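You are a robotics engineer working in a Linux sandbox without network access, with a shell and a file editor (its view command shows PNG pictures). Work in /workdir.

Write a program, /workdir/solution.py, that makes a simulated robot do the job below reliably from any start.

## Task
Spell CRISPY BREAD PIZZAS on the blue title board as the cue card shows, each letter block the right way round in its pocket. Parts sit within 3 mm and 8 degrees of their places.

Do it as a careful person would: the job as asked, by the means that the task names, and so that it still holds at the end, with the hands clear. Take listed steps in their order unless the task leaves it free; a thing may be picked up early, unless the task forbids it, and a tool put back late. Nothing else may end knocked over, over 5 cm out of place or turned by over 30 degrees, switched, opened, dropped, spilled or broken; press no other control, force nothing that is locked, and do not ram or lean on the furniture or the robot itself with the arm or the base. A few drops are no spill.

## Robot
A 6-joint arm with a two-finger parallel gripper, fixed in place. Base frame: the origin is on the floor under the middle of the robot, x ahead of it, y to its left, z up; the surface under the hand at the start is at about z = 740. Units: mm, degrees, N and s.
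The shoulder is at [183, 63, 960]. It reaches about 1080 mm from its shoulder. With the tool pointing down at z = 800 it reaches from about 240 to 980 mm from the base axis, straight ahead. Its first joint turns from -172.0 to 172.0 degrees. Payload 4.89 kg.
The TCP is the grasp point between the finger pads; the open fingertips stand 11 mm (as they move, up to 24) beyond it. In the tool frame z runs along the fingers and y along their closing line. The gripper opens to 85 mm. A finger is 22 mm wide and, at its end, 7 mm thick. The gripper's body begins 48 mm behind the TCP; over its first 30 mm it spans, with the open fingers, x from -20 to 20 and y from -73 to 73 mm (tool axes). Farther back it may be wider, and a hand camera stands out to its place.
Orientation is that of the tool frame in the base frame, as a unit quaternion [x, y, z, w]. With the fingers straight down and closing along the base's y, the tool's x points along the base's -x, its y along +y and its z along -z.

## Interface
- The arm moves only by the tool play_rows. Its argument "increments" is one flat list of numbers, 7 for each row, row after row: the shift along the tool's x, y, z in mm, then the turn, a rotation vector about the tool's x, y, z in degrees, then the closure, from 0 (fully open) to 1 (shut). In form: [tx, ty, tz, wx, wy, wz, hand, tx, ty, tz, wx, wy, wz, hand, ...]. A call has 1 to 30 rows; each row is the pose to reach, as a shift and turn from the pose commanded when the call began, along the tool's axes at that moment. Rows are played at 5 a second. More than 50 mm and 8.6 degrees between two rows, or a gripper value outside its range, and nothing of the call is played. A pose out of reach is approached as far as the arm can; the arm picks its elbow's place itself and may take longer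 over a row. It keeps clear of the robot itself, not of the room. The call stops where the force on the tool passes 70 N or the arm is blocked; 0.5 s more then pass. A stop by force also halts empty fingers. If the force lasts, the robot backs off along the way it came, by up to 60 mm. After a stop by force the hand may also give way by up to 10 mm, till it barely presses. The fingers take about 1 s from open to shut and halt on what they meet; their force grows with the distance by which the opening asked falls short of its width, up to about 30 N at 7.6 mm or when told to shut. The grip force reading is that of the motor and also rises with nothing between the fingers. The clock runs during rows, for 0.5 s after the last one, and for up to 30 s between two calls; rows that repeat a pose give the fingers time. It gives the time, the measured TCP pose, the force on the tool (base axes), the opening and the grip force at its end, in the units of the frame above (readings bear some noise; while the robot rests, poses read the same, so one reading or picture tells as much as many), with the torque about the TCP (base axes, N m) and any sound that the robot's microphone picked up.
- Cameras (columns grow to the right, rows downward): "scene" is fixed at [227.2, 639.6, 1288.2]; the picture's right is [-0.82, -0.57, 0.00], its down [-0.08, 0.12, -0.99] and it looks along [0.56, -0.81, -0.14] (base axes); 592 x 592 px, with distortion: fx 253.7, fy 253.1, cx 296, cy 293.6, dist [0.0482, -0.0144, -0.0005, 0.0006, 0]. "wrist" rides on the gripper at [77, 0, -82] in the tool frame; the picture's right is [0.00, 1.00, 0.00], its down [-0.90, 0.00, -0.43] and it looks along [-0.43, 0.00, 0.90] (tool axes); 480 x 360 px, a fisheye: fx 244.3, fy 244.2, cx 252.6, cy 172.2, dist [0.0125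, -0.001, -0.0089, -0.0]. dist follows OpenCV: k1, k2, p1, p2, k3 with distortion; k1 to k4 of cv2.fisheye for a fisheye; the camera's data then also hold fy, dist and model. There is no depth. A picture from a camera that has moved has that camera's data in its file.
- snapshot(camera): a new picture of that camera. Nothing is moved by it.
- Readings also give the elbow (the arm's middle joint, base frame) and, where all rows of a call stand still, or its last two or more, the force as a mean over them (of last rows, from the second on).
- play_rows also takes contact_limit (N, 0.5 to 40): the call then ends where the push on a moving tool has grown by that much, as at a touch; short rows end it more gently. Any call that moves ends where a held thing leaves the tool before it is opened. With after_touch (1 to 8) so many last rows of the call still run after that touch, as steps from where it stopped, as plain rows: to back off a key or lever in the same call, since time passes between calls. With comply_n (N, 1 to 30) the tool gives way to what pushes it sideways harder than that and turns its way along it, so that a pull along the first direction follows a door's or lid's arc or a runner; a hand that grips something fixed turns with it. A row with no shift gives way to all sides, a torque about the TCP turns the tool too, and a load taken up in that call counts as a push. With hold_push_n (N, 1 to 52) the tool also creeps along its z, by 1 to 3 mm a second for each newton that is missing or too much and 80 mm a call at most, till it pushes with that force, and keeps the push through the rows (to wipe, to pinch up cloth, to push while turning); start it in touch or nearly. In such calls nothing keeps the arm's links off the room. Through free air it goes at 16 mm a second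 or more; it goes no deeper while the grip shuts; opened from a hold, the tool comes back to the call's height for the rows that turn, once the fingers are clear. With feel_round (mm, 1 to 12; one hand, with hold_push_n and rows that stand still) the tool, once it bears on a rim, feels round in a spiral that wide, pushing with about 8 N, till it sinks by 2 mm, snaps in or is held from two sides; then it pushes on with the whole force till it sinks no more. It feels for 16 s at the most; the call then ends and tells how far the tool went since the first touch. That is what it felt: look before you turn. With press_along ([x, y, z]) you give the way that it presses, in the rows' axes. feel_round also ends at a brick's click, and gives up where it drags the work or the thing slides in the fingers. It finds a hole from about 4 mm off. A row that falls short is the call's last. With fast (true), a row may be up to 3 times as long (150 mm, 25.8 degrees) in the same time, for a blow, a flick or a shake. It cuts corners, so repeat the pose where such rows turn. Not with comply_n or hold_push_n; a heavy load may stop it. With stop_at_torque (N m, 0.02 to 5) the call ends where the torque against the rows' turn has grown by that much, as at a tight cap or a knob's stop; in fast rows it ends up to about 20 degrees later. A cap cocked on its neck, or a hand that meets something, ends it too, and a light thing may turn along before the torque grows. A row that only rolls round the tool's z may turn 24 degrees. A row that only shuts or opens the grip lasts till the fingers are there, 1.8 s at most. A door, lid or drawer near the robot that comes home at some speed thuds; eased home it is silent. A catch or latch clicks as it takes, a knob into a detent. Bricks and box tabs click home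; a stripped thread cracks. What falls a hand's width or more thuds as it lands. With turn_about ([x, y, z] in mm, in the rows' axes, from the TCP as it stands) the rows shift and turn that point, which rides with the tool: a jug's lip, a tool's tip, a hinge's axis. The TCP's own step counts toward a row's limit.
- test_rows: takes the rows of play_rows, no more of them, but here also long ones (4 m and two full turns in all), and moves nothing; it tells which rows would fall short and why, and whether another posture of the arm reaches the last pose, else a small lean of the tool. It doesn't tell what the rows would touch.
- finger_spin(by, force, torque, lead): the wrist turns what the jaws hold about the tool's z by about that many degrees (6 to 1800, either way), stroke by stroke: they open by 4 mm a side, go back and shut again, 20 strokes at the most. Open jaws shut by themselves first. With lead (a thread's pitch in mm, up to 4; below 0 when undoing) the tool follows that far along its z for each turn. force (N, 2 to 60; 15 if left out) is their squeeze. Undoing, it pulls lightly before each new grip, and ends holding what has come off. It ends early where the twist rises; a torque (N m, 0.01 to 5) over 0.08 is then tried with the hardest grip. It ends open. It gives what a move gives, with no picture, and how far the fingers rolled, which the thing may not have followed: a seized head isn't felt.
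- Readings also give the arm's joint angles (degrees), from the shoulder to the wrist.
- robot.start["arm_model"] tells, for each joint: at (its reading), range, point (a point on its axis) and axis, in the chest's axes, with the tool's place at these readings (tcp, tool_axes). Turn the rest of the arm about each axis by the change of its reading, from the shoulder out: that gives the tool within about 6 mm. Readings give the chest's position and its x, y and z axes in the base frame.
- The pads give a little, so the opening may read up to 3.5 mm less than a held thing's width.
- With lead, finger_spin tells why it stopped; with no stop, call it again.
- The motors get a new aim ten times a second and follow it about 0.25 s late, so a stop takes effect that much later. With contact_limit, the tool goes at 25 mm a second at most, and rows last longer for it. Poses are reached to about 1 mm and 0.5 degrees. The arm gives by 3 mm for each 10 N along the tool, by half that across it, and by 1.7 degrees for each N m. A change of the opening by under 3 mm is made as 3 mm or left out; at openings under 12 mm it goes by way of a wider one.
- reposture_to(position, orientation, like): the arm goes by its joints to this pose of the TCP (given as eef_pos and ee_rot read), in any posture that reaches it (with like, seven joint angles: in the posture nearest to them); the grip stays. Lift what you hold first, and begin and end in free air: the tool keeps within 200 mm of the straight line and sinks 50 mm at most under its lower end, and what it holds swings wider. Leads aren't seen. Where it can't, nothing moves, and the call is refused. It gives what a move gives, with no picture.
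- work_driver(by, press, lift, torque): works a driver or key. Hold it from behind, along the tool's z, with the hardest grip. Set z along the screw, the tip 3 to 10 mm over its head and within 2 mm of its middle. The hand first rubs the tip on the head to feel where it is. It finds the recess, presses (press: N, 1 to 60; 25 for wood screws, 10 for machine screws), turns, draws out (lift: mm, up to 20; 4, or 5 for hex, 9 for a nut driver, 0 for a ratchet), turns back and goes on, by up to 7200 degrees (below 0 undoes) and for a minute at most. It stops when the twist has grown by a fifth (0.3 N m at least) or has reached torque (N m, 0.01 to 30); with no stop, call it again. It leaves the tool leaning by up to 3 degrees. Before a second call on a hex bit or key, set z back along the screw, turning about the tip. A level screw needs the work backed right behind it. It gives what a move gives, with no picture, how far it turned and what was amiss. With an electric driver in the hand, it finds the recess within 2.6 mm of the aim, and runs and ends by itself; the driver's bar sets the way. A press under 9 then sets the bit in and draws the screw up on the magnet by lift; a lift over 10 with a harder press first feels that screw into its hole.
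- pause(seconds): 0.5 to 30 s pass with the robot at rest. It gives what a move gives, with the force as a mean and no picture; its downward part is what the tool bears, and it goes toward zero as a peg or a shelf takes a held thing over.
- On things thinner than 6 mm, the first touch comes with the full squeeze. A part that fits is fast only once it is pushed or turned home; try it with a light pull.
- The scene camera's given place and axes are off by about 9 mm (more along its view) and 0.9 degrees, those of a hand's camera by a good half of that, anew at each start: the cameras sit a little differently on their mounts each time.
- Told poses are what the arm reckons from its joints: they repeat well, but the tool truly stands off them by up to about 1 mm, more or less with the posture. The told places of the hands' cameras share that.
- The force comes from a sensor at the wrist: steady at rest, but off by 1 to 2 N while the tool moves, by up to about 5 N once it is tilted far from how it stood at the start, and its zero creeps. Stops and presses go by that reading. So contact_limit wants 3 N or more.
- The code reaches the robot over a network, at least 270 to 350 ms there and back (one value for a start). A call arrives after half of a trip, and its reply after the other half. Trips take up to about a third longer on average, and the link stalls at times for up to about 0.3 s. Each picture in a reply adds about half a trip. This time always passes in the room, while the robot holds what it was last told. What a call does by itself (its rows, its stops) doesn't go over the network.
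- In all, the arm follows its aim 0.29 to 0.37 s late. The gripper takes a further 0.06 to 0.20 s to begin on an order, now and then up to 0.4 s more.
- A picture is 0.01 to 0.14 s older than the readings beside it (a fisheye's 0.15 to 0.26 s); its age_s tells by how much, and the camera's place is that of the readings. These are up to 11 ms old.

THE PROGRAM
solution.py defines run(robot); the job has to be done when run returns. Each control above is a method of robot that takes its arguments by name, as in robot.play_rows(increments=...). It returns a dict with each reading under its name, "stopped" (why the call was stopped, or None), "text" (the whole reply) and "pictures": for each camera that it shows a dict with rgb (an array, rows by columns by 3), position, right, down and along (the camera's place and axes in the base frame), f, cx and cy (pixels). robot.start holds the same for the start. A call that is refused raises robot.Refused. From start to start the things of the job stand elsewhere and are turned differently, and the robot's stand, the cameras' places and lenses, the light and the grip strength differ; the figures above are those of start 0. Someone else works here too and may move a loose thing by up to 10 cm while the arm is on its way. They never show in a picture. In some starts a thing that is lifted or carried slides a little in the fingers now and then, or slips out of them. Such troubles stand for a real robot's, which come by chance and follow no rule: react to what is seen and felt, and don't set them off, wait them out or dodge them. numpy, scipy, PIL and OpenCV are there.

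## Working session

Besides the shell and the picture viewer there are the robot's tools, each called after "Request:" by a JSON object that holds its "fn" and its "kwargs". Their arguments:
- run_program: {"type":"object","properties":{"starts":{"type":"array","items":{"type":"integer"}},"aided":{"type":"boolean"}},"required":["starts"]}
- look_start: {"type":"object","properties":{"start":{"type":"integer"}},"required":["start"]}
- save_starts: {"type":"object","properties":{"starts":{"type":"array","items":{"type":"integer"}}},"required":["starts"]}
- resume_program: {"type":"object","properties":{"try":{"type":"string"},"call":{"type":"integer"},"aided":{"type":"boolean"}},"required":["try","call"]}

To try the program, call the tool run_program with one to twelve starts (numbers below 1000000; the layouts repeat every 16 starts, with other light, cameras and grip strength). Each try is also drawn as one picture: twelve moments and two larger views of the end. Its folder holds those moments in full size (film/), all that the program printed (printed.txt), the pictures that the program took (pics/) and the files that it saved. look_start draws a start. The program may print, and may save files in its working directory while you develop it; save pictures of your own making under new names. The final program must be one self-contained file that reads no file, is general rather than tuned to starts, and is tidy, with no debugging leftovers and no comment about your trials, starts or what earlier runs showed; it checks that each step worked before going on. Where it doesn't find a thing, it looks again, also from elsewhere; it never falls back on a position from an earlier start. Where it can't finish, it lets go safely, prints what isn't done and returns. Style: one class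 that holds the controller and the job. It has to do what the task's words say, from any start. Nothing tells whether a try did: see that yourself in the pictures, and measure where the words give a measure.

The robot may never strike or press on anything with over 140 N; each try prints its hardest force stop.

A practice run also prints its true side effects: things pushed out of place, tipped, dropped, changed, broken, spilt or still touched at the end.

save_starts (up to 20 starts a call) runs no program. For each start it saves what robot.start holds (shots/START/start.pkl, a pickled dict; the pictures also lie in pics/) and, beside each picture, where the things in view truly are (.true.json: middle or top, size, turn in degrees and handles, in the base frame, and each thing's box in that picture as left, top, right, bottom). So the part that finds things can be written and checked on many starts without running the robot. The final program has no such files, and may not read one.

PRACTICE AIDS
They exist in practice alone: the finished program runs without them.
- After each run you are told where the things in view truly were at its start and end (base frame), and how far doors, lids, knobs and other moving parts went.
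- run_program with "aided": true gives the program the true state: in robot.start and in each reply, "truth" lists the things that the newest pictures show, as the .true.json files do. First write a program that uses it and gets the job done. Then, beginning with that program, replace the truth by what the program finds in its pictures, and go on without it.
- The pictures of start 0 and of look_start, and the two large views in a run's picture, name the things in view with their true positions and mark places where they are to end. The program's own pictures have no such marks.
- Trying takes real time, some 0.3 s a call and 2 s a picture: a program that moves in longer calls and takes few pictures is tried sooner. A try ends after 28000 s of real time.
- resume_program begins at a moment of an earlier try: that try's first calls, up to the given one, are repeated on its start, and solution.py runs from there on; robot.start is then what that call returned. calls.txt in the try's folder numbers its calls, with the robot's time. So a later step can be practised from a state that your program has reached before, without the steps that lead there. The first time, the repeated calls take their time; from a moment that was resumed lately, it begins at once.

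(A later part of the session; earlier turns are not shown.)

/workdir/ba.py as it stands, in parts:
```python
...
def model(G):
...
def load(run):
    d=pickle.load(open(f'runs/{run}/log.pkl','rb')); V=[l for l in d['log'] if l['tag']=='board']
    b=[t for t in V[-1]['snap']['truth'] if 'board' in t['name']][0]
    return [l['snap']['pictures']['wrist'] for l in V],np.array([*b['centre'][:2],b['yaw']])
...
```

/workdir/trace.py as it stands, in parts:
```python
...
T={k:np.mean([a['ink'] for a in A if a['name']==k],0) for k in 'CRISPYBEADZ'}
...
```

View /workdir/m.png

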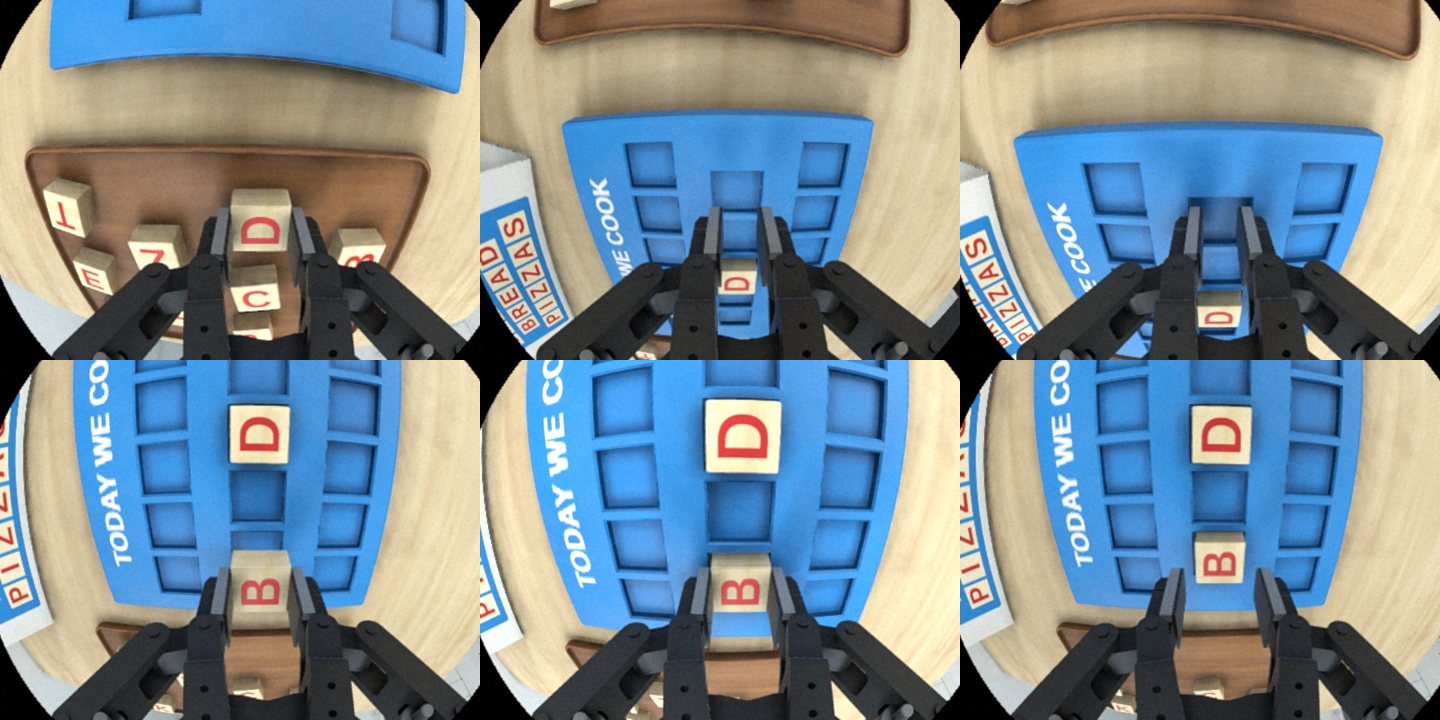

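```bash
cd /workdir; cat > trace3.py <<'E'
src=open('trace2.py').read()
head=src.split("g=np.arange(-15,15,.125)")[0]; rest="g=np.arange(-15,15,.125)"+src.split("g=np.arange(-15,15,.125)")[1].split("print()")[0]
exec(head)
for a in A:
    if a['name']=='S':
        p=a['patch'].astype(float); b=np.log(p[...,2]/p[...,0]+1e-3); side=np.r_[12:36,204:228]
        if b[132:164][:,side].mean()>b[76:108][:,side].mean():
            a['ink']=a['ink'][::-1,::-1];a['patch']=a['patch'][::-1,::-1];a['slope']=-a['slope']
exec(rest)
T['O']=np.rot90(T['O'])
print()
out={}
for k in T:
    ys,xs=np.where(T[k]>.5); cy=(ys.min()+ys.max()+1)/2-120; cx=(xs.min()+xs.max()+1)/2-120
    want={'R':.3,'P':.4,'B':.3,'E':.3,'D':.3,'K':.3}.get(k,0)*8
    im=cv2.GaussianBlur(T[k].astype(np.float32),(0,0),1.5)
    im=cv2.warpAffine(im,np.float32([[1,0,want-cx],[0,1,-cy]]),(240,240),flags=cv2.INTER_CUBIC)
    if k=='I': im=(im+im[::-1]+im[:,::-1]+im[::-1,::-1])/4
    if k in 'AYTO': im=(im+im[:,::-1])/2
    big=cv2.resize(im,(1200,1200),interpolation=cv2.INTER_CUBIC)
    cs,h=cv2.findContours((big>.5).astype(np.uint8),cv2.RETR_CCOMP,cv2.CHAIN_APPROX_NONE); loops=[]
    for c in sorted(cs,key=lambda c:-cv2.contourArea(c)):
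        if cv2.contourArea(c)<5000: continue
        ap=cv2.approxPolyDP(c,7.5 if k in 'TKO' else 6,True)[:,0]
        loops.append(np.round(np.c_[(ap[:,0]+.5)/4-150,150-(ap[:,1]+.5)/4]).astype(int))
    out[k]=loops; print(k,' ; '.join(' '.join('%d,%d'%tuple(p) for p in l) for l in loops))
pickle.dump(out,open('poly.pkl','wb'))
E
python3 trace3.py | tail -15
```

```text
C cx 0.00 cy 0.19 w 18.0 h 19.9 | R cx 0.25 cy 0.06 w 17.8 h 19.9 | I cx -0.12 cy 0.19 w 4.0 h 19.9 | S cx 0.00 cy 0.06 w 16.5 h 19.9 | P cx 0.38 cy 0.06 w 16.2 h 19.9 | Y cx -0.12 cy 0.12 w 17.0 h 20.0 | B cx 0.19 cy 0.06 w 17.6 h 19.9 | E cx 0.19 cy 0.06 w 16.1 h 19.9 | A cx -0.19 cy 0.06 w 18.6 h 19.9 | D cx 0.19 cy 0.00 w 17.6 h 19.8 | Z cx -0.12 cy 0.12 w 15.8 h 19.8 | T cx -0.12 cy 0.00 w 16.8 h 19.8 | K cx 0.25 cy 0.25 w 17.5 h 19.8 | O cx 0.12 cy 0.19 w 19.0 h 18.6 | 
C -28,95 -47,88 -59,79 -74,63 -81,49 -88,25 -90,0 -89,-20 -83,-44 -77,-58 -67,-72 -55,-82 -35,-93 -17,-98 3,-100 22,-99 43,-94 62,-85 77,-72 88,-56 89,-47 75,-40 62,-37 45,-57 35,-64 24,-69 -1,-71 -23,-64 -39,-49 -48,-30 -52,-6 -52,11 -48,31 -42,46 -33,57 -23,64 -7,69 13,70 31,66 45,57 61,41 83,46 86,50 86,55 79,69 69,79 44,94 12,99
R -83,97 -86,88 -86,-9 -86,-86 -83,-96 -75,-99 -56,-99 -49,-95 -47,-87 -46,-35 -43,-26 -36,-23 -4,-23 4,-25 10,-31 52,-96 63,-99 84,-99 90,-97 90,-90 48,-21 51,-13 74,4 85,25 87,39 85,57 81,68 74,79 58,90 33,98 -73,99 ; -46,65 -36,71 13,71 30,67 39,62 47,51 48,35 46,25 34,12 20,7 -40,7 -46,12 -47,18
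I -8,99 -16,97 -19,88 -19,-88 -18,-94 -14,-98 8,-99 16,-97 19,-88 19,88 18,94 14,98
S -46,92 -64,79 -74,62 -76,42 -74,29 -69,19 -58,7 -39,-3 13,-16 31,-23 42,-33 44,-49 39,-60 30,-67 11,-72 -7,-72 -31,-65 -50,-46 -60,-45 -75,-47 -81,-51 -82,-56 -79,-65 -70,-78 -58,-87 -45,-93 -24,-98 22,-98 40,-94 58,-87 72,-74 80,-56 82,-34 74,-14 64,-2 50,5 28,13 -12,22 -28,28 -37,37 -40,51 -37,60 -32,66 -13,73 4,74 20,71 29,66 40,53 47,50 71,55 73,63 70,70 64,79 53,89 27,98 -14,99
P 60,88 39,97 20,99 -66,99 -75,95 -76,-90 -73,-97 -49,-99 -44,-98 -40,-94 -38,-38 -33,-29 -24,-27 20,-27 41,-24 57,-17 74,-1 84,23 84,53 77,72 ; -36,67 -27,71 9,71 22,69 33,64 42,55 47,42 47,30 42,17 32,7 18,2 -23,1 -33,3 -37,7 -39,15 -39,58
Y -81,98 -84,95 -82,85 -34,8 -22,-16 -18,-92 -10,-99 13,-98 17,-94 19,-88 20,-31 22,-16 34,8 82,85 84,95 77,99 53,98 48,94 11,30 5,23 -1,21 -11,30 -48,94 -59,99
B 63,85 45,94 19,99 -77,99 -83,96 -84,-90 -80,-97 -73,-99 33,-98 60,-90 80,-77 90,-55 92,-42 89,-28 77,-11 57,1 53,6 73,26 79,44 79,56 75,70 ; -44,-16 -41,-12 -34,-10 18,-11 34,-14 43,-20 51,-31 52,-45 49,-55 41,-64 26,-71 -40,-71 -46,-63 ; -45,66 -36,72 4,72 23,69 32,64 38,57 41,48 39,34 30,23 18,18 -39,18 -44,23 -46,29
E -73,95 -77,87 -76,-71 -75,-89 -73,-94 -67,-98 70,-98 79,-96 84,-87 83,-77 79,-72 -28,-71 -37,-65 -39,-48 -38,-25 -32,-16 -17,-13 56,-13 64,-10 69,-3 67,10 61,14 -23,14 -34,18 -38,23 -40,31 -39,58 -37,65 -31,69 -22,71 71,72 75,76 77,81 75,95 67,98 -60,99
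A -21,97 -28,88 -92,-87 -92,-95 -85,-99 -67,-99 -58,-96 -42,-55 -34,-48 31,-48 37,-50 42,-55 58,-96 67,-99 90,-97 93,-93 25,94 15,99 ; -1,62 3,61 7,54 27,-4 27,-14 22,-18 -18,-19 -24,-17 -28,-12 -27,-4 -8,51
D -80,97 -84,90 -84,-80 -82,-95 -68,-99 9,-98 32,-93 58,-79 79,-54 91,-22 92,8 89,29 82,50 73,65 53,83 23,95 -19,99 -69,99 ; -38,71 -7,71 18,66 35,54 48,36 54,4 49,-26 36,-51 16,-66 0,-69 -32,-70 -41,-68 -44,-64 -47,55 -44,66
Z -65,97 -68,91 -68,79 -63,71 16,70 21,68 24,62 18,51 -75,-67 -79,-79 -78,-94 -73,-98 75,-98 79,-91 79,-79 78,-74 73,-71 -20,-70 -26,-68 -29,-63 -25,-53 70,69 73,81 71,95 63,99 -57,99
T -78,98 -84,89 -84,79 -80,73 -29,71 -19,64 -18,-92 -10,-98 14,-97 18,-90 19,64 29,71 80,73 84,80 83,93 74,99
K -80,96 -84,86 -85,-72 -83,-94 -78,-98 -64,-99 -51,-94 -48,-87 -46,-30 -30,-14 -19,-11 -9,-18 51,-94 67,-99 89,-97 90,-92 84,-81 10,12 18,27 80,87 84,96 61,99 45,95 -30,20 -39,15 -44,17 -47,24 -47,94 -51,98 -60,99
O -27,92 -60,76 -74,62 -83,48 -89,30 -93,8 -92,-21 -88,-37 -70,-68 -56,-80 -38,-89 -9,-95 16,-94 38,-89 56,-80 70,-68 87,-40 93,-6 92,17 87,39 71,67 48,84 17,93 ; -4,68 18,66 38,54 52,34 57,7 54,-22 45,-45 29,-61 4,-68 -17,-66 -35,-56 -50,-36 -57,-8 -56,20 -46,45 -27,62
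```

```bash
cd /workdir; mkdir -p src; cat > src/a_head.py <<'E'
"""Spell CRISPY BREAD PIZZAS on the title board with the letter blocks.

The wrist camera is calibrated on the board. Each block is then read, gripped across its
letter's height, measured in the fingers above its pocket and lowered in under a force guard.
Blocks that lie out of reach, askew or on the wrong face are first set down on a free spot.

Poses are 4 x 4 matrices; units are mm, degrees and N. Board and block frames have x along
the reading direction, y toward the top of the letters and z out of the lettered face.
"""

from itertools import product
from types import SimpleNamespace

import cv2
import numpy as np
from scipy.optimize import least_squares
from scipy.spatial.transform import Rotation

# The title and its board, whose frame lies in the middle of the top face.
WORDS = ("CRISPY", "BREAD", "PIZZAS")
ROW_Y = (40.0, -16.0, -72.0)
POCKET_PITCH, POCKET_HALF, POCKET_DEPTH = 38.0, 16.1, 6.0
POCKETS = [(letter, (i - (len(word) - 1) / 2) * POCKET_PITCH, y)
           for word, y in zip(WORDS, ROW_Y) for i, letter in enumerate(word)]
BOARD_HALF = np.array([128.0, 105.0, 11.0])
HEADING_HALF, HEADING_Y = (88.0, 7.0), 81.0
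TABLE_Z, TRAY_FLOOR = 740.0, 4.0

# The cue card leans back on its stand; its frame lies in the middle of its blue panel.
CARD_HALF = np.array([155.0, 118.0, 4.0])
CARD_PANEL_HALF = np.array([113.0, 77.5])
CARD_LEAN, CARD_PANEL_Z = 30.0, 83.0

# The blocks, with the outlines of their letters in tenths of a millimetre about the middle.
BLOCK_HALF = np.array([15.0, 15.0, 9.0])
GLYPHS = {
    "A": "-96,-99 -24,99 24,99 96,-99 59,-99 39,-48 -39,-48 -59,-99; -32,-19 32,-19 0,72",
    "B": "-84,-99 -84,99 19,99 45,94 63,85 75,70 79,50 73,26 50,5 77,-11 89,-28 91,-50 80,-77 "
         "60,-91 30,-99; -46,-10 18,-10 43,-20 52,-42 43,-63 22,-71 -46,-71; "
         "-46,72 10,72 32,64 41,45 32,25 12,18 -46,18",
    "C": "-28,95 -59,79 -81,49 -90,0 -83,-44 -67,-72 -35,-93 3,-100 43,-94 73,-76 91,-48 59,-35 "
         "45,-57 24,-69 -1,-71 -23,-64 -39,-49 -52,-6 -48,31 -33,57 -7,69 13,70 31,66 45,57 "
         "57,38 89,49 72,77 44,94 12,100",
    "D": "-84,99 -84,-99 0,-99 32,-93 58,-79 79,-54 91,-22 92,8 82,50 53,83 23,95 -15,99; "
         "-46,71 -7,71 18,66 35,54 48,36 54,4 49,-26 36,-51 16,-66 -5,-70 -46,-70",
    "E": "-77,99 77,99 77,71 -39,71 -39,15 68,15 68,-13 -39,-13 -39,-71 84,-71 84,-99 -77,-99",
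    "I": "-19,99 19,99 19,-99 -19,-99",
    "K": "-85,99 -47,99 -47,5 48,99 90,99 6,15 97,-99 55,-99 -19,-7 -47,-29 -47,-99 -85,-99",
    "O": "0,100 38,94 71,71 88,39 94,0 88,-39 71,-71 38,-94 0,-100 -38,-94 -71,-71 -88,-39 "
         "-94,0 -88,39 -71,71 -38,94; 0,71 27,65 47,45 56,0 47,-45 27,-65 0,-71 -27,-65 "
         "-47,-45 -56,0 -47,45 -27,65",
    "P": "-77,99 20,99 42,96 62,87 77,72 85,48 84,23 74,-1 57,-17 41,-24 20,-27 -38,-27 -38,-99 "
         "-77,-99; -39,71 12,71 33,64 44,52 47,34 42,17 30,6 12,1 -39,1",
    "R": "-86,99 25,99 58,90 77,75 86,55 85,25 74,4 42,-15 97,-99 54,-99 5,-23 -46,-23 -46,-99 "
         "-86,-99; -46,71 15,71 37,64 47,50 47,28 34,12 18,7 -46,7",
    "S": "-46,92 -64,79 -74,62 -76,38 -69,19 -58,7 -39,-3 13,-16 31,-23 42,-33 44,-49 33,-66 "
         "11,-72 -14,-71 -33,-64 -49,-42 -84,-48 -70,-78 -45,-93 -20,-99 22,-99 58,-87 72,-74 "
         "81,-54 82,-34 74,-14 50,5 28,13 -12,22 -34,33 -40,51 -32,66 -13,73 8,74 29,66 43,47 "
         "76,54 66,78 50,90 25,99 -14,100",
    "T": "-84,99 84,99 84,71 19,71 19,-99 -19,-99 -19,71 -84,71",
    "Y": "-90,99 -51,99 0,12 51,99 90,99 19,-18 19,-99 -19,-99 -19,-18",
    "Z": "-68,99 72,99 72,71 -39,-71 79,-71 79,-99 -79,-99 -79,-71 34,71 -68,71",
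}
TWO_WAY_LETTERS = "ISZ"

# The arm: first axis, shoulder height, usable stretch of both links, wrist offsets, roll range.
ARM_AXIS, SHOULDER_Z, MAX_STRETCH = np.array([60.0, 0.0, 0.0]), 960.0, 806.0
WRIST_SIDE, WRIST_LINK, WRIST_TO_TCP, MAX_ROLL = 133.0, 100.0, 242.0, 166.0

# The hand: openings, how far the fingertips pass the TCP at an opening, and spheres round
# its body, its camera and the box opposite the camera as (x, y, z, radius).
WIDE, AROUND, SNUG, SQUEEZE = 85.2, 44.0, 37.0, 12.0
TIP_AT_GAP = ((0.0, 30.0, 44.0, 85.0), (24.0, 23.5, 21.9, 11.0))
HAND_SPHERES = [(0, 0, -100, 42), (0, 0, -140, 42), (0, 0, -190, 45), (0, 0, -242, 60),
                (84, 0, -96, 26), (50, 0, -115, 18), (-55, 0, -112, 28)]

HOVER = 22.0        # height of a carried block's underside over the board
TOUCH = 4.0         # force that ends a guarded move
UP = np.array([0.0, 0.0, 1.0])
UNKNOWN, BLUE, WARM = 0, 1, 2       # colour classes; wood, trays and blocks are warm
POLAR_RADII, POLAR_STEPS = np.linspace(0.15, 2.1, 14), 72


def pose(shift=(0, 0, 0), turn=(0, 0, 0)):
    """A pose from a position and a rotation vector."""
    out = np.eye(4)
    out[:3, :3] = Rotation.from_rotvec(np.asarray(turn, float), degrees=True).as_matrix()
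    out[:3, 3] = shift
    return out


def frame(origin, x, z):
    """A pose whose z axis is z and whose x axis is as near to x as it can be."""
    z = unit(z)
    x = unit(x - np.dot(x, z) * z)
    out = np.eye(4)
    out[:3] = np.column_stack([x, np.cross(z, x), z, origin])
    return out


def between(a, b):
    """Shift and rotation vector that lead from pose a to pose b, in a's axes."""
    step = np.linalg.inv(a) @ b
    return np.r_[step[:3, 3], Rotation.from_matrix(step[:3, :3]).as_rotvec(degrees=True)]


def apply(where, points):
    return np.asarray(points, float) @ where[:3, :3].T + where[:3, 3]


def raised(where, height):
    return pose(UP * height) @ where


def pointing_down(point, yaw):
    """A tool pose whose camera looks in the direction yaw."""
    return pose(point, UP * yaw) @ np.diag([-1.0, 1.0, -1.0, 1.0])


def unit(v):
    v = np.asarray(v, float)
    return v / np.maximum(np.linalg.norm(v, axis=-1, keepdims=True), 1e-9)


def heading(v):
    return np.degrees(np.arctan2(v[1], v[0]))


def tilt(v):
    """Angle of a unit vector from straight up."""
    return np.degrees(np.arccos(np.clip(v[2], -1, 1)))


def apart(a, b):
    """Level distance between two points."""
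    return float(np.hypot(a[0] - b[0], a[1] - b[1]))


def grid(xs, ys, z=0.0):
    x, y = np.meshgrid(xs, ys)
    return np.stack([x, y, np.full(x.shape, float(z))], -1)


def corners(where, half=BLOCK_HALF):
    return apply(where, np.array(list(product((-1, 1), repeat=3))) * half)


def box_distance(points, where, half):
    """Signed distance from points to a box."""
    over = np.abs((points - where[:3, 3]) @ where[:3, :3]) - half
    return np.linalg.norm(np.maximum(over, 0), axis=-1) + np.minimum(over.max(-1), 0)


def likeness(a, b):
    """Normalised correlation of two patches."""
    return float(unit((a - a.mean()).ravel()) @ unit((b - b.mean()).ravel()))


def lookup(image, px, smooth=cv2.INTER_LINEAR):
    """Values of an image at pixel positions of any shape; zero outside it."""
    flat = np.nan_to_num(px, nan=-9).astype(np.float32).reshape(-1, px.shape[-2], 2)
    return cv2.remap(image, flat, None, smooth).reshape(px.shape[:-1] + image.shape[2:])


def polar_print(ink, cell):
    """A letter's middle, size, and spectrum round that middle, from a square patch of ink."""
    m = cv2.moments(ink)
    if m["m00"] < 4:
        return None
    middle = np.array([m["m10"], m["m01"]]) / m["m00"]
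    size = np.sqrt((m["mu20"] + m["mu02"]) / m["m00"])
    angle = np.linspace(0, 2 * np.pi, POLAR_STEPS, endpoint=False)
    rings = middle + size * POLAR_RADII[:, None, None] * np.c_[np.cos(angle), np.sin(angle)]
    values = lookup(cv2.GaussianBlur(ink, (0, 0), 0.1 * size), rings)
    values = (values - np.average(values.mean(1), weights=POLAR_RADII)) * POLAR_RADII[:, None] ** 0.5
    return SimpleNamespace(middle=(middle - (len(ink) - 1) / 2) * cell, size=size * cell,
                           spectrum=np.fft.rfft(values / max(np.linalg.norm(values), 1e-9)))


def edge_table(rows):
    """Edge points: place, direction of the bright side, direction of the edge, colour channel,
    and kind."""
    point, bright, along, channel, kind = map(np.array, zip(*rows))
    return SimpleNamespace(point=point, bright=bright, along=along, channel=channel, kind=kind)


def rectangle_edges(middle, half, spacing, sign, channel, kind):
    """Edge points round a level rectangle that is darker (sign 1) or brighter (-1) inside."""
    for axis, side in product((0, 1), (-1, 1)):
        out, along = np.eye(3)[axis] * side, np.eye(3)[1 - axis]
        span = half[1 - axis] - 4.0
        for s in np.linspace(-span, span, int(2 * span / spacing) + 1):
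            yield middle + out * half[axis] + along * s, out * sign, along, channel, kind


def board_edges():
    rows = list(rectangle_edges(np.zeros(3), BOARD_HALF - 0.3, 5.0, 1, 0, "border"))
    for _, x, y in POCKETS:
        rows += rectangle_edges(np.array([x, y, -0.8]), (POCKET_HALF,) * 2, 6.0, 1, 1, "rim")
    return edge_table(rows)


def block_edges():
    """The edges of a block's lettered face and of its underside; both are slightly rounded."""
    top = UP * (BLOCK_HALF[2] - 0.5)
    return (list(rectangle_edges(top, BLOCK_HALF, 2.5, -1, 0, "face"))
            + list(rectangle_edges(-top, BLOCK_HALF, 2.5, -1, 0, "foot")))


def glyph_model(outline):
    """Ink patch, polar print and edge points of a lettered block."""
    loops = [np.array([p.split(",") for p in loop.split()], float) / 10
             for loop in outline.split(";")]
    fine = np.zeros((384, 384), np.float32)
    cv2.fillPoly(fine, [np.round((loop * 8 + 191.5) * 16).astype(np.int32) for loop in loops],
                 1.0, shift=4)
    rows = block_edges()
    for loop in loops:
        for a, b in zip(loop, np.roll(loop, -1, 0)):
            along, count = unit(b - a), max(1, int(np.linalg.norm(b - a) / 1.6))
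            out = np.array([along[1], -along[0]])
            col, row = np.round(((a + b) / 2 + 0.6 * out) * 8 + 191.5).astype(int)
            out *= -1 if fine[row, col] else 1
            rows += [(np.r_[a + (b - a) * (i + 0.5) / count, BLOCK_HALF[2] + 0.2],
                      np.r_[out, 0], np.r_[along, 0], 1, "ink") for i in range(count)]
    ink = cv2.resize(fine, (96, 96), interpolation=cv2.INTER_AREA)
    return SimpleNamespace(face=cv2.GaussianBlur(ink, (0, 0), 1.2)[22:74, 22:74],
                           print=polar_print(ink, 0.5), edges=edge_table(rows))


class Speller:
    """Drives the arm, reads the wrist camera and lays the title."""

    def __init__(self, robot):
        self.robot = robot
        self.reading = robot.start
        self.aim = self.tool()          # the pose last commanded
        self.gap = WIDE                 # the opening last commanded
        self.mount = np.eye(4)          # the true wrist camera in the frame of the told one
        self.top = TABLE_Z + 2 * BOARD_HALF[2]      # height of the board's face
        self.board = None
        self.card = None
        self.blocks = []                # blocks lying about or seated: letter and pose
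        self.held = None                # the block in the fingers, posed in the tool frame
        self.chart = None               # the latest picture of the whole table
        self.lost = None                # the block that last left the fingers unplanned
        self.glyphs = {letter: glyph_model(outline) for letter, outline in GLYPHS.items()}
        self.board_edges = board_edges()

    @property
    def table(self):
        return self.top - 2 * BOARD_HALF[2]

    def tool(self):
        """The measured tool pose."""
        out = pose(self.reading["eef_pos"])
        out[:3, :3] = Rotation.from_quat(self.reading["ee_rot"]).as_matrix()
        return out

E
cat > src/b_vision.py <<'E'
    # ----------------------------------------------------------------------- pictures

    def look(self):
        """Take a wrist picture and sort its pixels by colour."""
        shot = self.robot.snapshot(camera="wrist")["pictures"]["wrist"]
        rgb = np.asarray(shot["rgb"], np.float32)
        red, green, blue = cv2.split(cv2.GaussianBlur(rgb, (0, 0), 0.6))
        tint = (blue - red) / (blue + red + 60)
        colour = np.select([tint > 0.2, tint < -0.05], [BLUE, WARM], UNKNOWN).astype(np.uint8)
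        told = frame(shot["position"], shot["right"], shot["along"])
        return SimpleNamespace(
            rgb=rgb, tint=tint, colour=colour, redness=(red - green) / (red + green + 40),
            told=told, camera=told @ self.mount, tool=self.tool(), dist=np.asarray(shot["dist"]),
            focal=np.array([shot["f"], shot["fy"]]), centre=np.array([shot["cx"], shot["cy"]]))

    @staticmethod
    def project(view, points, camera=None):
        """Pixels at which points of the base frame appear."""
        camera = view.camera if camera is None else camera
        local = (points - camera[:3, 3]) @ camera[:3, :3]
        angle = np.arctan2(np.hypot(local[..., 0], local[..., 1]), local[..., 2])[..., None]
        limited = np.minimum(angle, 1.3)
        bent = angle * np.polyval(np.r_[view.dist[::-1], 1], limited ** 2)
        return view.centre + view.focal * bent * unit(local[..., :2])

    @staticmethod
    def cast(view, px, origin, normal=UP):
        """Points in which the rays of pixels meet a plane; rays that miss it end far away."""
        flat = (np.asarray(px, float) - view.centre) / view.focal
        angle = bent = np.linalg.norm(flat, axis=-1, keepdims=True)
        for _ in range(5):
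            angle = bent / np.polyval(np.r_[view.dist[::-1], 1], angle ** 2)
        rays = np.concatenate([unit(flat) * np.sin(angle), np.cos(angle)], -1) @ view.camera[:3, :3].T
        eye = view.camera[:3, 3]
        length = np.dot(origin - eye, normal) / (rays @ normal + 1e-12)
        return eye + rays * np.where(length > 0, length, 1e5)[..., None]

    def sample(self, view, image, points, smooth=cv2.INTER_LINEAR):
        return lookup(image, self.project(view, points), smooth)

    def find_edges(self, view, where, edges, reach, colour):
        """Seek each edge point of a posed model within reach of where it should appear."""
        points = apply(where, edges.point)
        px = self.project(view, points)
        along = unit(self.project(view, points + edges.along @ where[:3, :3].T) - px)
        across = np.c_[along[:, 1], -along[:, 0]]
        scale = ((self.project(view, points + edges.bright @ where[:3, :3].T) - px) * across).sum(1)
        across *= np.sign(scale)[:, None]
        step = np.maximum(reach * np.abs(scale), 2.0)[:, None] / 12
        line = px[:, None] + across[:, None] * (step * np.arange(-13, 14))[..., None]
        rows = np.arange(len(px))
        profile = sum(lookup(view.rgb, line + along[:, None] * s, cv2.INTER_CUBIC)
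                      for s in (-1, 0, 1))[rows, :, edges.channel]
        rise = cv2.GaussianBlur(np.gradient(profile, axis=1), (5, 1), 1.0) / step
        peak = rise[:, 1:-1].argmax(1) + 1
        before, best, after = (rise[rows, peak + k] for k in (-1, 0, 1))
        offset = peak - 13 + 0.5 * (before - after) / np.minimum(before - 2 * best + after, -1e-6)
        found = px + across * step * np.clip(offset, -13, 13)[:, None]

        eye = apply(np.linalg.inv(where), view.camera[:3, 3]) - edges.point
        slope = (eye * edges.bright).sum(1) / np.maximum(eye[:, 2], 1e-3)
        dark, bright = lookup(colour, found[:, None] + across[:, None] * [[-2.5], [2.5]],
                              cv2.INTER_NEAREST).T
        visible = np.select(
            [edges.kind == "rim", edges.kind == "border", edges.kind == "foot"],
            [(dark == BLUE) & (bright == BLUE) & (slope < 0.6),
             (dark == BLUE) & (bright == WARM) & (slope < -0.05),
             slope < -0.2], True)
        visible &= ((line > 1) & (line < np.array(colour.shape[::-1]) - 2)).all((1, 2))
        good = visible & (best >= np.maximum(before, after)) & (best > 0.025 * profile.mean(1))
        return SimpleNamespace(point=edges.point[good], kind=edges.kind[good], px=found[good],
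                               across=across[good], scale=np.abs(scale[good]),
                               sought=edges.kind[visible])

    def misfit(self, view, where, seen, camera=None):
        """Distances in pixels between found edges and those of the posed model."""
        return ((seen.px - self.project(view, apply(where, seen.point), camera)) * seen.across).sum(1)

    def fit(self, view, where, edges, reaches, sigma, prior=None, colour=None):
        """Pose a model by its edges; sigma is how far it may stray from prior in its own axes.

        Returns the pose and the edges found, with those that fit marked."""
        prior = where if prior is None else prior
        colour = view.colour if colour is None else colour
        x = np.r_[between(prior, where), 0.0]
        for reach in reaches:
            seen = self.find_edges(view, prior @ pose(x[:3], x[3:6]), edges, reach, colour)
            swell = (seen.kind == "ink") * seen.scale
            slack = max(0.35, 0.3 * reach * np.median(np.r_[seen.scale, 1.0]) - 0.3)
            weight = np.ones(len(seen.px))

            def errors(x):
                return self.misfit(view, prior @ pose(x[:3], x[3:6]), seen) - x[6] * swell

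            for _ in range(4):
                error = errors(x)
                weight = 1 / (1 + (error / slack) ** 2) / (2 * slack) ** 2
                slopes = np.column_stack([(errors(x + d) - error) / 0.01 for d in np.eye(7) * 0.01])
                stiffness = np.r_[sigma, 0.2] ** -2.0
                x -= np.linalg.solve(slopes.T * weight @ slopes + np.diag(stiffness),
                                     slopes.T @ (weight * error) + stiffness * x)
        seen.fits = np.abs(errors(x)) < 0.8
        return prior @ pose(x[:3], x[3:6]), seen

    # ---------------------------------------------------------------- board and card

    def unhidden_colours(self, view, blocks):
        """The colour classes of a picture with the given blocks and the held one blanked out."""
        colour = view.colour.copy()
        for where in blocks + ([view.tool @ self.held.pose] if self.held else []):
            px = self.project(view, corners(where, BLOCK_HALF + 1.0))
            cv2.fillConvexPoly(colour, cv2.convexHull(px.round().astype(np.int32)), UNKNOWN)
        return colour

    def fit_board(self, view, guess, reaches, sigma):
        """The board's pose near a guess and the edges that show it, or None."""
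        colour = self.unhidden_colours(view, [b.pose for b in self.blocks if self.on_board(b)])
        where, seen = self.fit(view, guess, self.board_edges, reaches, sigma, colour=colour)
        if seen.fits.sum() < max(30, 0.5 * len(seen.sought)):
            return None
        for axis, side in product((0, 1), (-1, 1)):
            for margin, wrong in ((-7.0, WARM), (28.0, BLUE)):
                strip = np.zeros((30, 3))
                strip[:, axis] = side * (BOARD_HALF[axis] + margin)
                strip[:, 1 - axis] = np.linspace(-0.9, 0.9, 30) * BOARD_HALF[1 - axis]
                strip[:, 2] = -2 * BOARD_HALF[2] * (margin > 0)
                near = self.sample(view, colour, apply(where, strip), cv2.INTER_NEAREST)
                hidden = margin > 0 and self.beyond_board(view, where, apply(where, strip))
                if ((near == wrong) & ~np.asarray(hidden)).sum() > max(6, 0.5 * (near != UNKNOWN).sum()):
                    return None
        return where, seen

    def beyond_board(self, view, where, points):
        """Which points on the table the board hides from the camera."""
        crossing = self.cast(view, self.project(view, points), where[:3, 3])
        return box_distance(crossing, where, BOARD_HALF + 6) < 0

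    def search_board(self, view):
        """Find the board anywhere in a picture by its outline and heading."""
        cell, side = 5.0, np.arange(-40, 41) * 5.0
        below = view.camera[:3, 3]
        plane = grid(below[0] + np.arange(-700, 701, cell), below[1] + np.arange(-700, 701, cell), self.top)
        colour = self.sample(view, self.unhidden_colours(view, []), plane, cv2.INTER_NEAREST)
        outline = np.float32(colour == BLUE) - 0.5 * np.float32(colour == WARM)
        red = self.sample(view, view.rgb[..., 0].copy(), plane)
        if not (colour == BLUE).any():
            return None
        white = np.float32((red > 1.6 * np.median(red[colour == BLUE])) & (colour != WARM))
        guesses = []
        for yaw in range(-180, 180, 4):
            x, y, _ = np.moveaxis(apply(pose(turn=-UP * yaw), grid(side, side)), -1, 0)
            over = np.maximum(np.abs(x) - BOARD_HALF[0], np.abs(y) - BOARD_HALF[1])
            shape = np.float32(over < 0) - 1.5 * np.float32((over > 5) & (over < 30))
            words = np.float32((np.abs(x) < HEADING_HALF[0]) & (np.abs(y - HEADING_Y) < HEADING_HALF[1]))
            score = (cv2.matchTemplate(outline, shape, cv2.TM_CCORR)
                     + 2 * cv2.matchTemplate(white, words, cv2.TM_CCORR))
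            _, best, _, (col, row) = cv2.minMaxLoc(score)
            guesses.append((best, yaw, plane[row + 40, col + 40]))
        _, yaw, middle = max(guesses, key=lambda guess: guess[0])
        fits = [self.fit_board(view, pose(middle, UP * (yaw + flip)), (14, 9, 5, 3, 2), (30, 30, 10, 1, 1, 6))
                for flip in (0, 180)]
        return max(filter(None, fits), key=lambda fit: fit[1].fits.sum(), default=None)

    def track_board(self, view):
        """Update the board's pose from a picture, taking along the blocks that sit in it."""
        fit = self.fit_board(view, self.board, (3, 2, 1.5), (2, 2, 0.7, 0.15, 0.15, 1))
        if fit is None:
            fit = self.search_board(view)
            if fit is None:
                return False
        where = fit[0]
        level = pose([*where[:2, 3], self.top], UP * heading(where[:3, 0]))
        if np.abs(between(self.board, level)).max() > 3:
            for block in filter(self.on_board, self.blocks[:]):
                block.pose = level @ np.linalg.inv(self.board) @ block.pose
        self.board = level
        return True

    def fit_card(self, view):
        """Update the cue card's pose from the outline of its blue panel."""
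        def card(x):
            return (pose([x[0], x[1], self.table + CARD_PANEL_Z], UP * (x[2] - 90))
                    @ pose(turn=(90 - CARD_LEAN, 0, 0)))

        def errors(x, px):
            where = card(x)
            flat = apply(np.linalg.inv(where), self.cast(view, px, where[:3, 3], where[:3, 2]))
            return np.minimum((np.abs(flat[:, :2]) - CARD_PANEL_HALF).max(1), 500)

        blue = np.uint8(view.colour == BLUE)
        blue[cv2.erode(view.rgb.max(2), np.ones((7, 7))) < 0.25 * np.median(view.rgb.max(2))] = 2
        contours = cv2.findContours(np.uint8(blue == 1), cv2.RETR_EXTERNAL, cv2.CHAIN_APPROX_NONE)[0]
        clear = cv2.dilate(blue, np.ones((3, 3))) < 2
        for contour in sorted(contours, key=len, reverse=True)[:3]:
            px = contour[:, 0]
            if len(px) < 150 or self.board_distance(self.cast(view, px.mean(0), self.board[:3, 3])) < 0:
                continue
            hull = cv2.convexHull(contour)
            px = np.array([p for p in px if clear[p[1], p[0]]
                           and cv2.pointPolygonTest(hull, p.astype(float), True) < 3], float)
            if len(px) < 100:
                continue
            middle = self.cast(view, px.mean(0), UP * (self.table + CARD_PANEL_Z))
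            toward = heading(middle - view.camera[:3, 3])
            best = min((least_squares(errors, [*middle[:2], toward + turn], args=(px,), loss="soft_l1")
                        for turn in (-35, 0, 35)), key=lambda result: result.cost)
            if np.median(np.abs(best.fun)) < 4:
                self.card = card(best.x)
                return True
        return False

    def board_distance(self, point):
        """Level distance of a point from the board; negative over it."""
        return box_distance(point, self.board, np.r_[BOARD_HALF[:2], 1e4])

    def on_board(self, block):
        return self.board is not None and self.board_distance(block.pose[:3, 3]) < 12

    def seat(self, index):
        """The pose of a block that sits in a pocket."""
        _, x, y = POCKETS[index]
        return self.board @ pose([x, y, BLOCK_HALF[2] - POCKET_DEPTH])

    def sits_in(self, block, index):
        error = between(self.seat(index), block.pose)
        return (block.letter == POCKETS[index][0] and np.hypot(*error[:2]) < 2.6
                and abs(error[2]) < 2.6 and np.abs(error[3:]).max() < 6)

    def open_pockets(self):
        return [i for i in range(len(POCKETS)) if not any(self.sits_in(b, i) for b in self.blocks)]

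    def loose_blocks(self):
        return [b for b in self.blocks if not any(self.sits_in(b, i) for i in range(len(POCKETS)))]

    # ------------------------------------------------------------------------- blocks

    def red_marks(self, view, threshold=0.3):
        """The red blobs of a picture that are not on the cue card: mask, pixel and rough place."""
        count, labels, stats, middles = cv2.connectedComponentsWithStats(np.uint8(view.redness > threshold))
        marks = []
        for i in range(1, count):
            place = self.cast(view, middles[i], UP * self.top)
            scale = view.focal[0] / np.linalg.norm(place - view.camera[:3, 3])
            if not 12 < stats[i, cv2.CC_STAT_AREA] / scale ** 2 < 700 or scale < 0.3:
                continue
            if self.card is not None:
                hit = self.cast(view, middles[i], self.card[:3, 3], self.card[:3, 2])
                if box_distance(hit, self.card, CARD_HALF - (20, 25, 0)) < 0:
                    continue
            marks.append(SimpleNamespace(mask=labels == i, px=middles[i], place=place, scale=scale))
        return marks

    def read_mark(self, view, mark, normals):
        """The block whose letter a red blob is, if its face looks along one of the normals."""
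        near = cv2.dilate(np.uint8(mark.mask), np.ones((5, 5))) > 0
        strength = view.rgb[..., 0] - view.rgb[..., 1]
        ink = np.float32(np.clip(2 * strength / np.percentile(strength[mark.mask], 85) - 0.5, 0, 1) * near)
        eye, side = view.camera[:3, 3], (np.arange(72) - 35.5) * 0.7
        guesses = []
        for normal in normals:
            if np.dot(unit(eye - mark.place), normal) < 0.35:
                continue
            plane = frame(mark.place, np.cross(normal, (0.3, 0.2, 1.0)), normal)
            seen = polar_print(self.sample(view, ink, apply(plane, grid(side, side))), 0.7)
            for letter, glyph in self.glyphs.items() if seen else ():
                match = np.fft.irfft((seen.spectrum * glyph.print.spectrum.conj()).sum(0))
                middle = eye + (apply(plane, [*seen.middle, 0]) - eye) * glyph.print.size / seen.size
                if self.table - 15 < middle[2] < self.top + 60:
                    face = frame(middle, plane[:3, 0], normal) @ pose(turn=UP * match.argmax() * 360 / POLAR_STEPS)
                    guesses.append((match.max(), letter, face @ pose([*-glyph.print.middle, -BLOCK_HALF[2]])))
        guesses.sort(key=lambda guess: -guess[0])
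        found = [self.fit_block(view, letter, where) for match, letter, where in guesses[:4]
                 if match > max(0.6, guesses[0][0] - 0.06)]
        return max(filter(None, found), key=lambda block: block.match, default=None)

    def fit_block(self, view, letter, where):
        """Refine a block's pose, or give None if the picture shows no such block there."""
        glyph = self.glyphs[letter]
        where, seen = self.fit(view, where, glyph.edges, (2.5, 1.8, 1.5), (20, 20, 20, 8, 8, 20))
        side = (np.arange(52) - 25.5) * 0.5
        face = self.sample(view, view.rgb, apply(where, grid(side, side, BLOCK_HALF[2])))
        if letter in TWO_WAY_LETTERS:
            # These letters barely show which end is up; the wood's dark streak runs below the middle.
            margins = face[:, np.r_[0:6, 46:52]].mean(1)
            yellow = margins[:, 0] / (margins[:, 2] + 1)
            if yellow[29:37].mean() > yellow[15:23].mean():
                where, face = where @ pose(turn=UP * 180), face[::-1, ::-1]
        match = -likeness(face[..., 1] / (face[..., 0] + 1), glyph.face)
        outline = (seen.fits & (seen.kind != "ink")).sum()
        if match < 0.88 or outline < 10 or not self.table - 8 < corners(where)[:, 2].min() < self.top + 40:
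            return None
        return SimpleNamespace(letter=letter, pose=where, match=match)

    def settle(self, view, block):
        """Refit a block that lies flat at the height of the table, a tray, a pocket or the board."""
        middle = block.pose[:3, 3]
        floors = np.array([self.top - POCKET_DEPTH, self.top] if self.board_distance(middle) < 0
                          else [self.table, self.table + TRAY_FLOOR])
        height = floors[np.abs(floors + BLOCK_HALF[2] - middle[2]).argmin()] + BLOCK_HALF[2]
        distance = np.linalg.norm(middle - view.camera[:3, 3])
        if tilt(block.pose[:3, 2]) < distance / 26 and abs(height - middle[2]) < distance / 45:
            place = self.cast(view, self.project(view, middle), UP * height)
            block.pose = self.fit(view, frame(place, block.pose[:3, 0], UP), self.glyphs[block.letter].edges,
                                  (1.5,), (9, 9, 0.1, 0.05, 0.05, 9))[0]

    def note_blocks(self, view, near=None, any_face=False):
        """Read the blocks in a picture, or those near a point, into the list of known blocks.

        Returns the blocks read."""
        tipped = [pose(turn=UP * yaw)[:3, :3] @ pose(turn=(0, angle, 0))[:3, 2]
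                  for angle, step in ((30, 45), (60, 30), (90, 20)) for yaw in range(0, 360, step)]
        marks, read = self.red_marks(view), []
        for mark in marks:
            if mark.scale < 0.85 or (near is not None and apart(mark.place, near) > 95):
                continue
            block = self.read_mark(view, mark, [UP])
            if block is None and any_face:
                block = self.read_mark(view, mark, tipped)
            if block is not None:
                self.settle(view, block)
                read.append(block)
        self.blocks = read + [
            old for old in self.blocks if not self.is_gone(view, old)
            and all(np.linalg.norm(old.pose[:3, 3] - new.pose[:3, 3]) > 15 for new in read)]
        return read

    def is_gone(self, view, block):
        """Whether a picture clearly shows no letter where a known block should show one."""
        eye, side = view.camera[:3, 3] - block.pose[:3, 3], np.linspace(-13, 13, 14)
        if block.letter is None or np.linalg.norm(eye) > 300 or np.dot(unit(eye), block.pose[:3, 2]) < 0.6:
            return False
        px = self.project(view, apply(block.pose, grid(side, side, BLOCK_HALF[2])))
        clear = lookup(view.colour, px, cv2.INTER_NEAREST) != UNKNOWN
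        return clear.mean() > 0.9 and lookup(view.redness, px).max() < 0.26

    def measure_held(self, view):
        """Update the pose of the held block in the tool frame; False if it cannot be read."""
        expected = view.tool @ self.held.pose
        px = self.project(view, apply(expected, UP * BLOCK_HALF[2]))
        marks = [m for m in self.red_marks(view) if np.linalg.norm(m.px - px) < 45]
        normals = [(expected @ pose(turn=(angle, 0, 0) if abs(self.held.pose[1, 0]) > 0.7 else (0, angle, 0)))[:3, 2]
                   for angle in (0, -15, 15, -30, 30)]
        for mark in sorted(marks, key=lambda m: np.linalg.norm(m.px - px)):
            mark.place = self.cast(view, mark.px, apply(expected, UP * BLOCK_HALF[2]), expected[:3, 2])
            block = self.read_mark(view, mark, normals)
            if block is None or np.linalg.norm(block.pose[:3, 3] - expected[:3, 3]) > 22:
                continue
            self.held.letter, self.held.pose = block.letter, np.linalg.inv(view.tool) @ block.pose
            return True
        return False

E
cat > t_common.py <<'E'
import pickle, glob, json, time, sys, types, numpy as np, cv2
np.set_printoptions(precision=2,suppress=True,linewidth=170)
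def load_src(parts='ab'):
    src=''.join(open(f).read() for f in sorted(glob.glob('src/[%s]_*.py'%parts)))
    open('/tmp/core_t.py','w').write(src)
    m=types.ModuleType('core'); exec(compile(src,'/tmp/core_t.py','exec'),m.__dict__); return m
class Fake:
    def __init__(s,start): s.start=start
    def snapshot(s,camera): return s.snap
def view_of(sp,l):
    sp.robot.snap=l['snap']; sp.reading=l['move']; return sp.look()
def mount_of(M,run):
    m,b,G=pickle.load(open(f'cal_{run}.pkl','rb')); return M.pose(m[:3],m[3:6]),M.pose([b[0],b[1],762],[0,0,b[2]])
E
cat > t1.py <<'E'
from t_common import *
M=load_src(); ims=[]
for i in range(16):
    st=pickle.load(open(f'shots/{i}/start.pkl','rb')); sp=M.Speller(Fake(st)); v=view_of(sp,dict(snap=st,move=st))
    t=time.time(); r=sp.search_board(v); b=json.load(open(f'shots/{i}/pics/000_scene.true.json'))['things'][0]
    print(i,None if r is None else (r[0][:3,3]-[*b['centre'][:2],762],round(M.heading(r[0][:3,0])-b['yaw'],1),r[1].fits.sum(),len(r[1].sought)),round(time.time()-t,2))
    im=np.array([[0,0,0],[255,100,0],[100,180,200]],np.uint8)[v.colour]; im[v.redness>.3]=(0,0,255); im[(v.redness>.22)&(v.redness<=.3)]=(255,0,255); ims.append(cv2.resize(im,(360,270),interpolation=cv2.INTER_AREA))
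cv2.imwrite('m.png',np.vstack([np.hstack(ims[i*4:i*4+4]) for i in range(4)]))
E
python3 t1.py
```

```text
0 (array([ 7.69, -5.71,  2.13]), np.float64(0.1), np.int64(146), 184) 0.25
1 (array([ 4.3 ,  1.62, -3.67]), np.float64(-0.4), np.int64(331), 336) 0.25
2 (array([ 0.13,  0.76, -2.77]), np.float64(0.0), np.int64(251), 251) 0.23
3 (array([-4.89,  4.62,  5.71]), np.float64(-0.3), np.int64(411), 448) 0.25
4 (array([ 2.36, -4.66, -0.39]), np.float64(0.2), np.int64(243), 243) 0.24
5 (array([-1.94, -3.05,  0.05]), np.float64(1.1), np.int64(111), 114) 0.25
6 (array([ 4.  , -3.01, -6.27]), np.float64(-0.3), np.int64(391), 417) 0.25
7 (array([ 4.61,  1.98, -0.37]), np.float64(-0.0), np.int64(373), 401) 0.25
8 (array([-9.89, -1.57,  2.95]), np.float64(-0.2), np.int64(78), 90) 0.23
9 (array([  2.62,  -0.1 , -10.07]), np.float64(0.3), np.int64(285), 295) 0.24
10 (array([ -2.03, -10.14,   4.39]), np.float64(-0.7), np.int64(154), 166) 0.24
11 (array([ 1.57, -5.45, -1.35]), np.float64(-0.1), np.int64(89), 97) 0.23
12 (array([-6.28, -1.78, -0.71]), np.float64(-0.1), np.int64(184), 208) 0.23
13 (array([-0.55,  2.18, -8.53]), np.float64(-0.0), np.int64(228), 232) 0.25
14 (array([6.93, 7.42, 0.36]), np.float64(0.7), np.int64(264), 267) 0.24
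15 None 0.24
```

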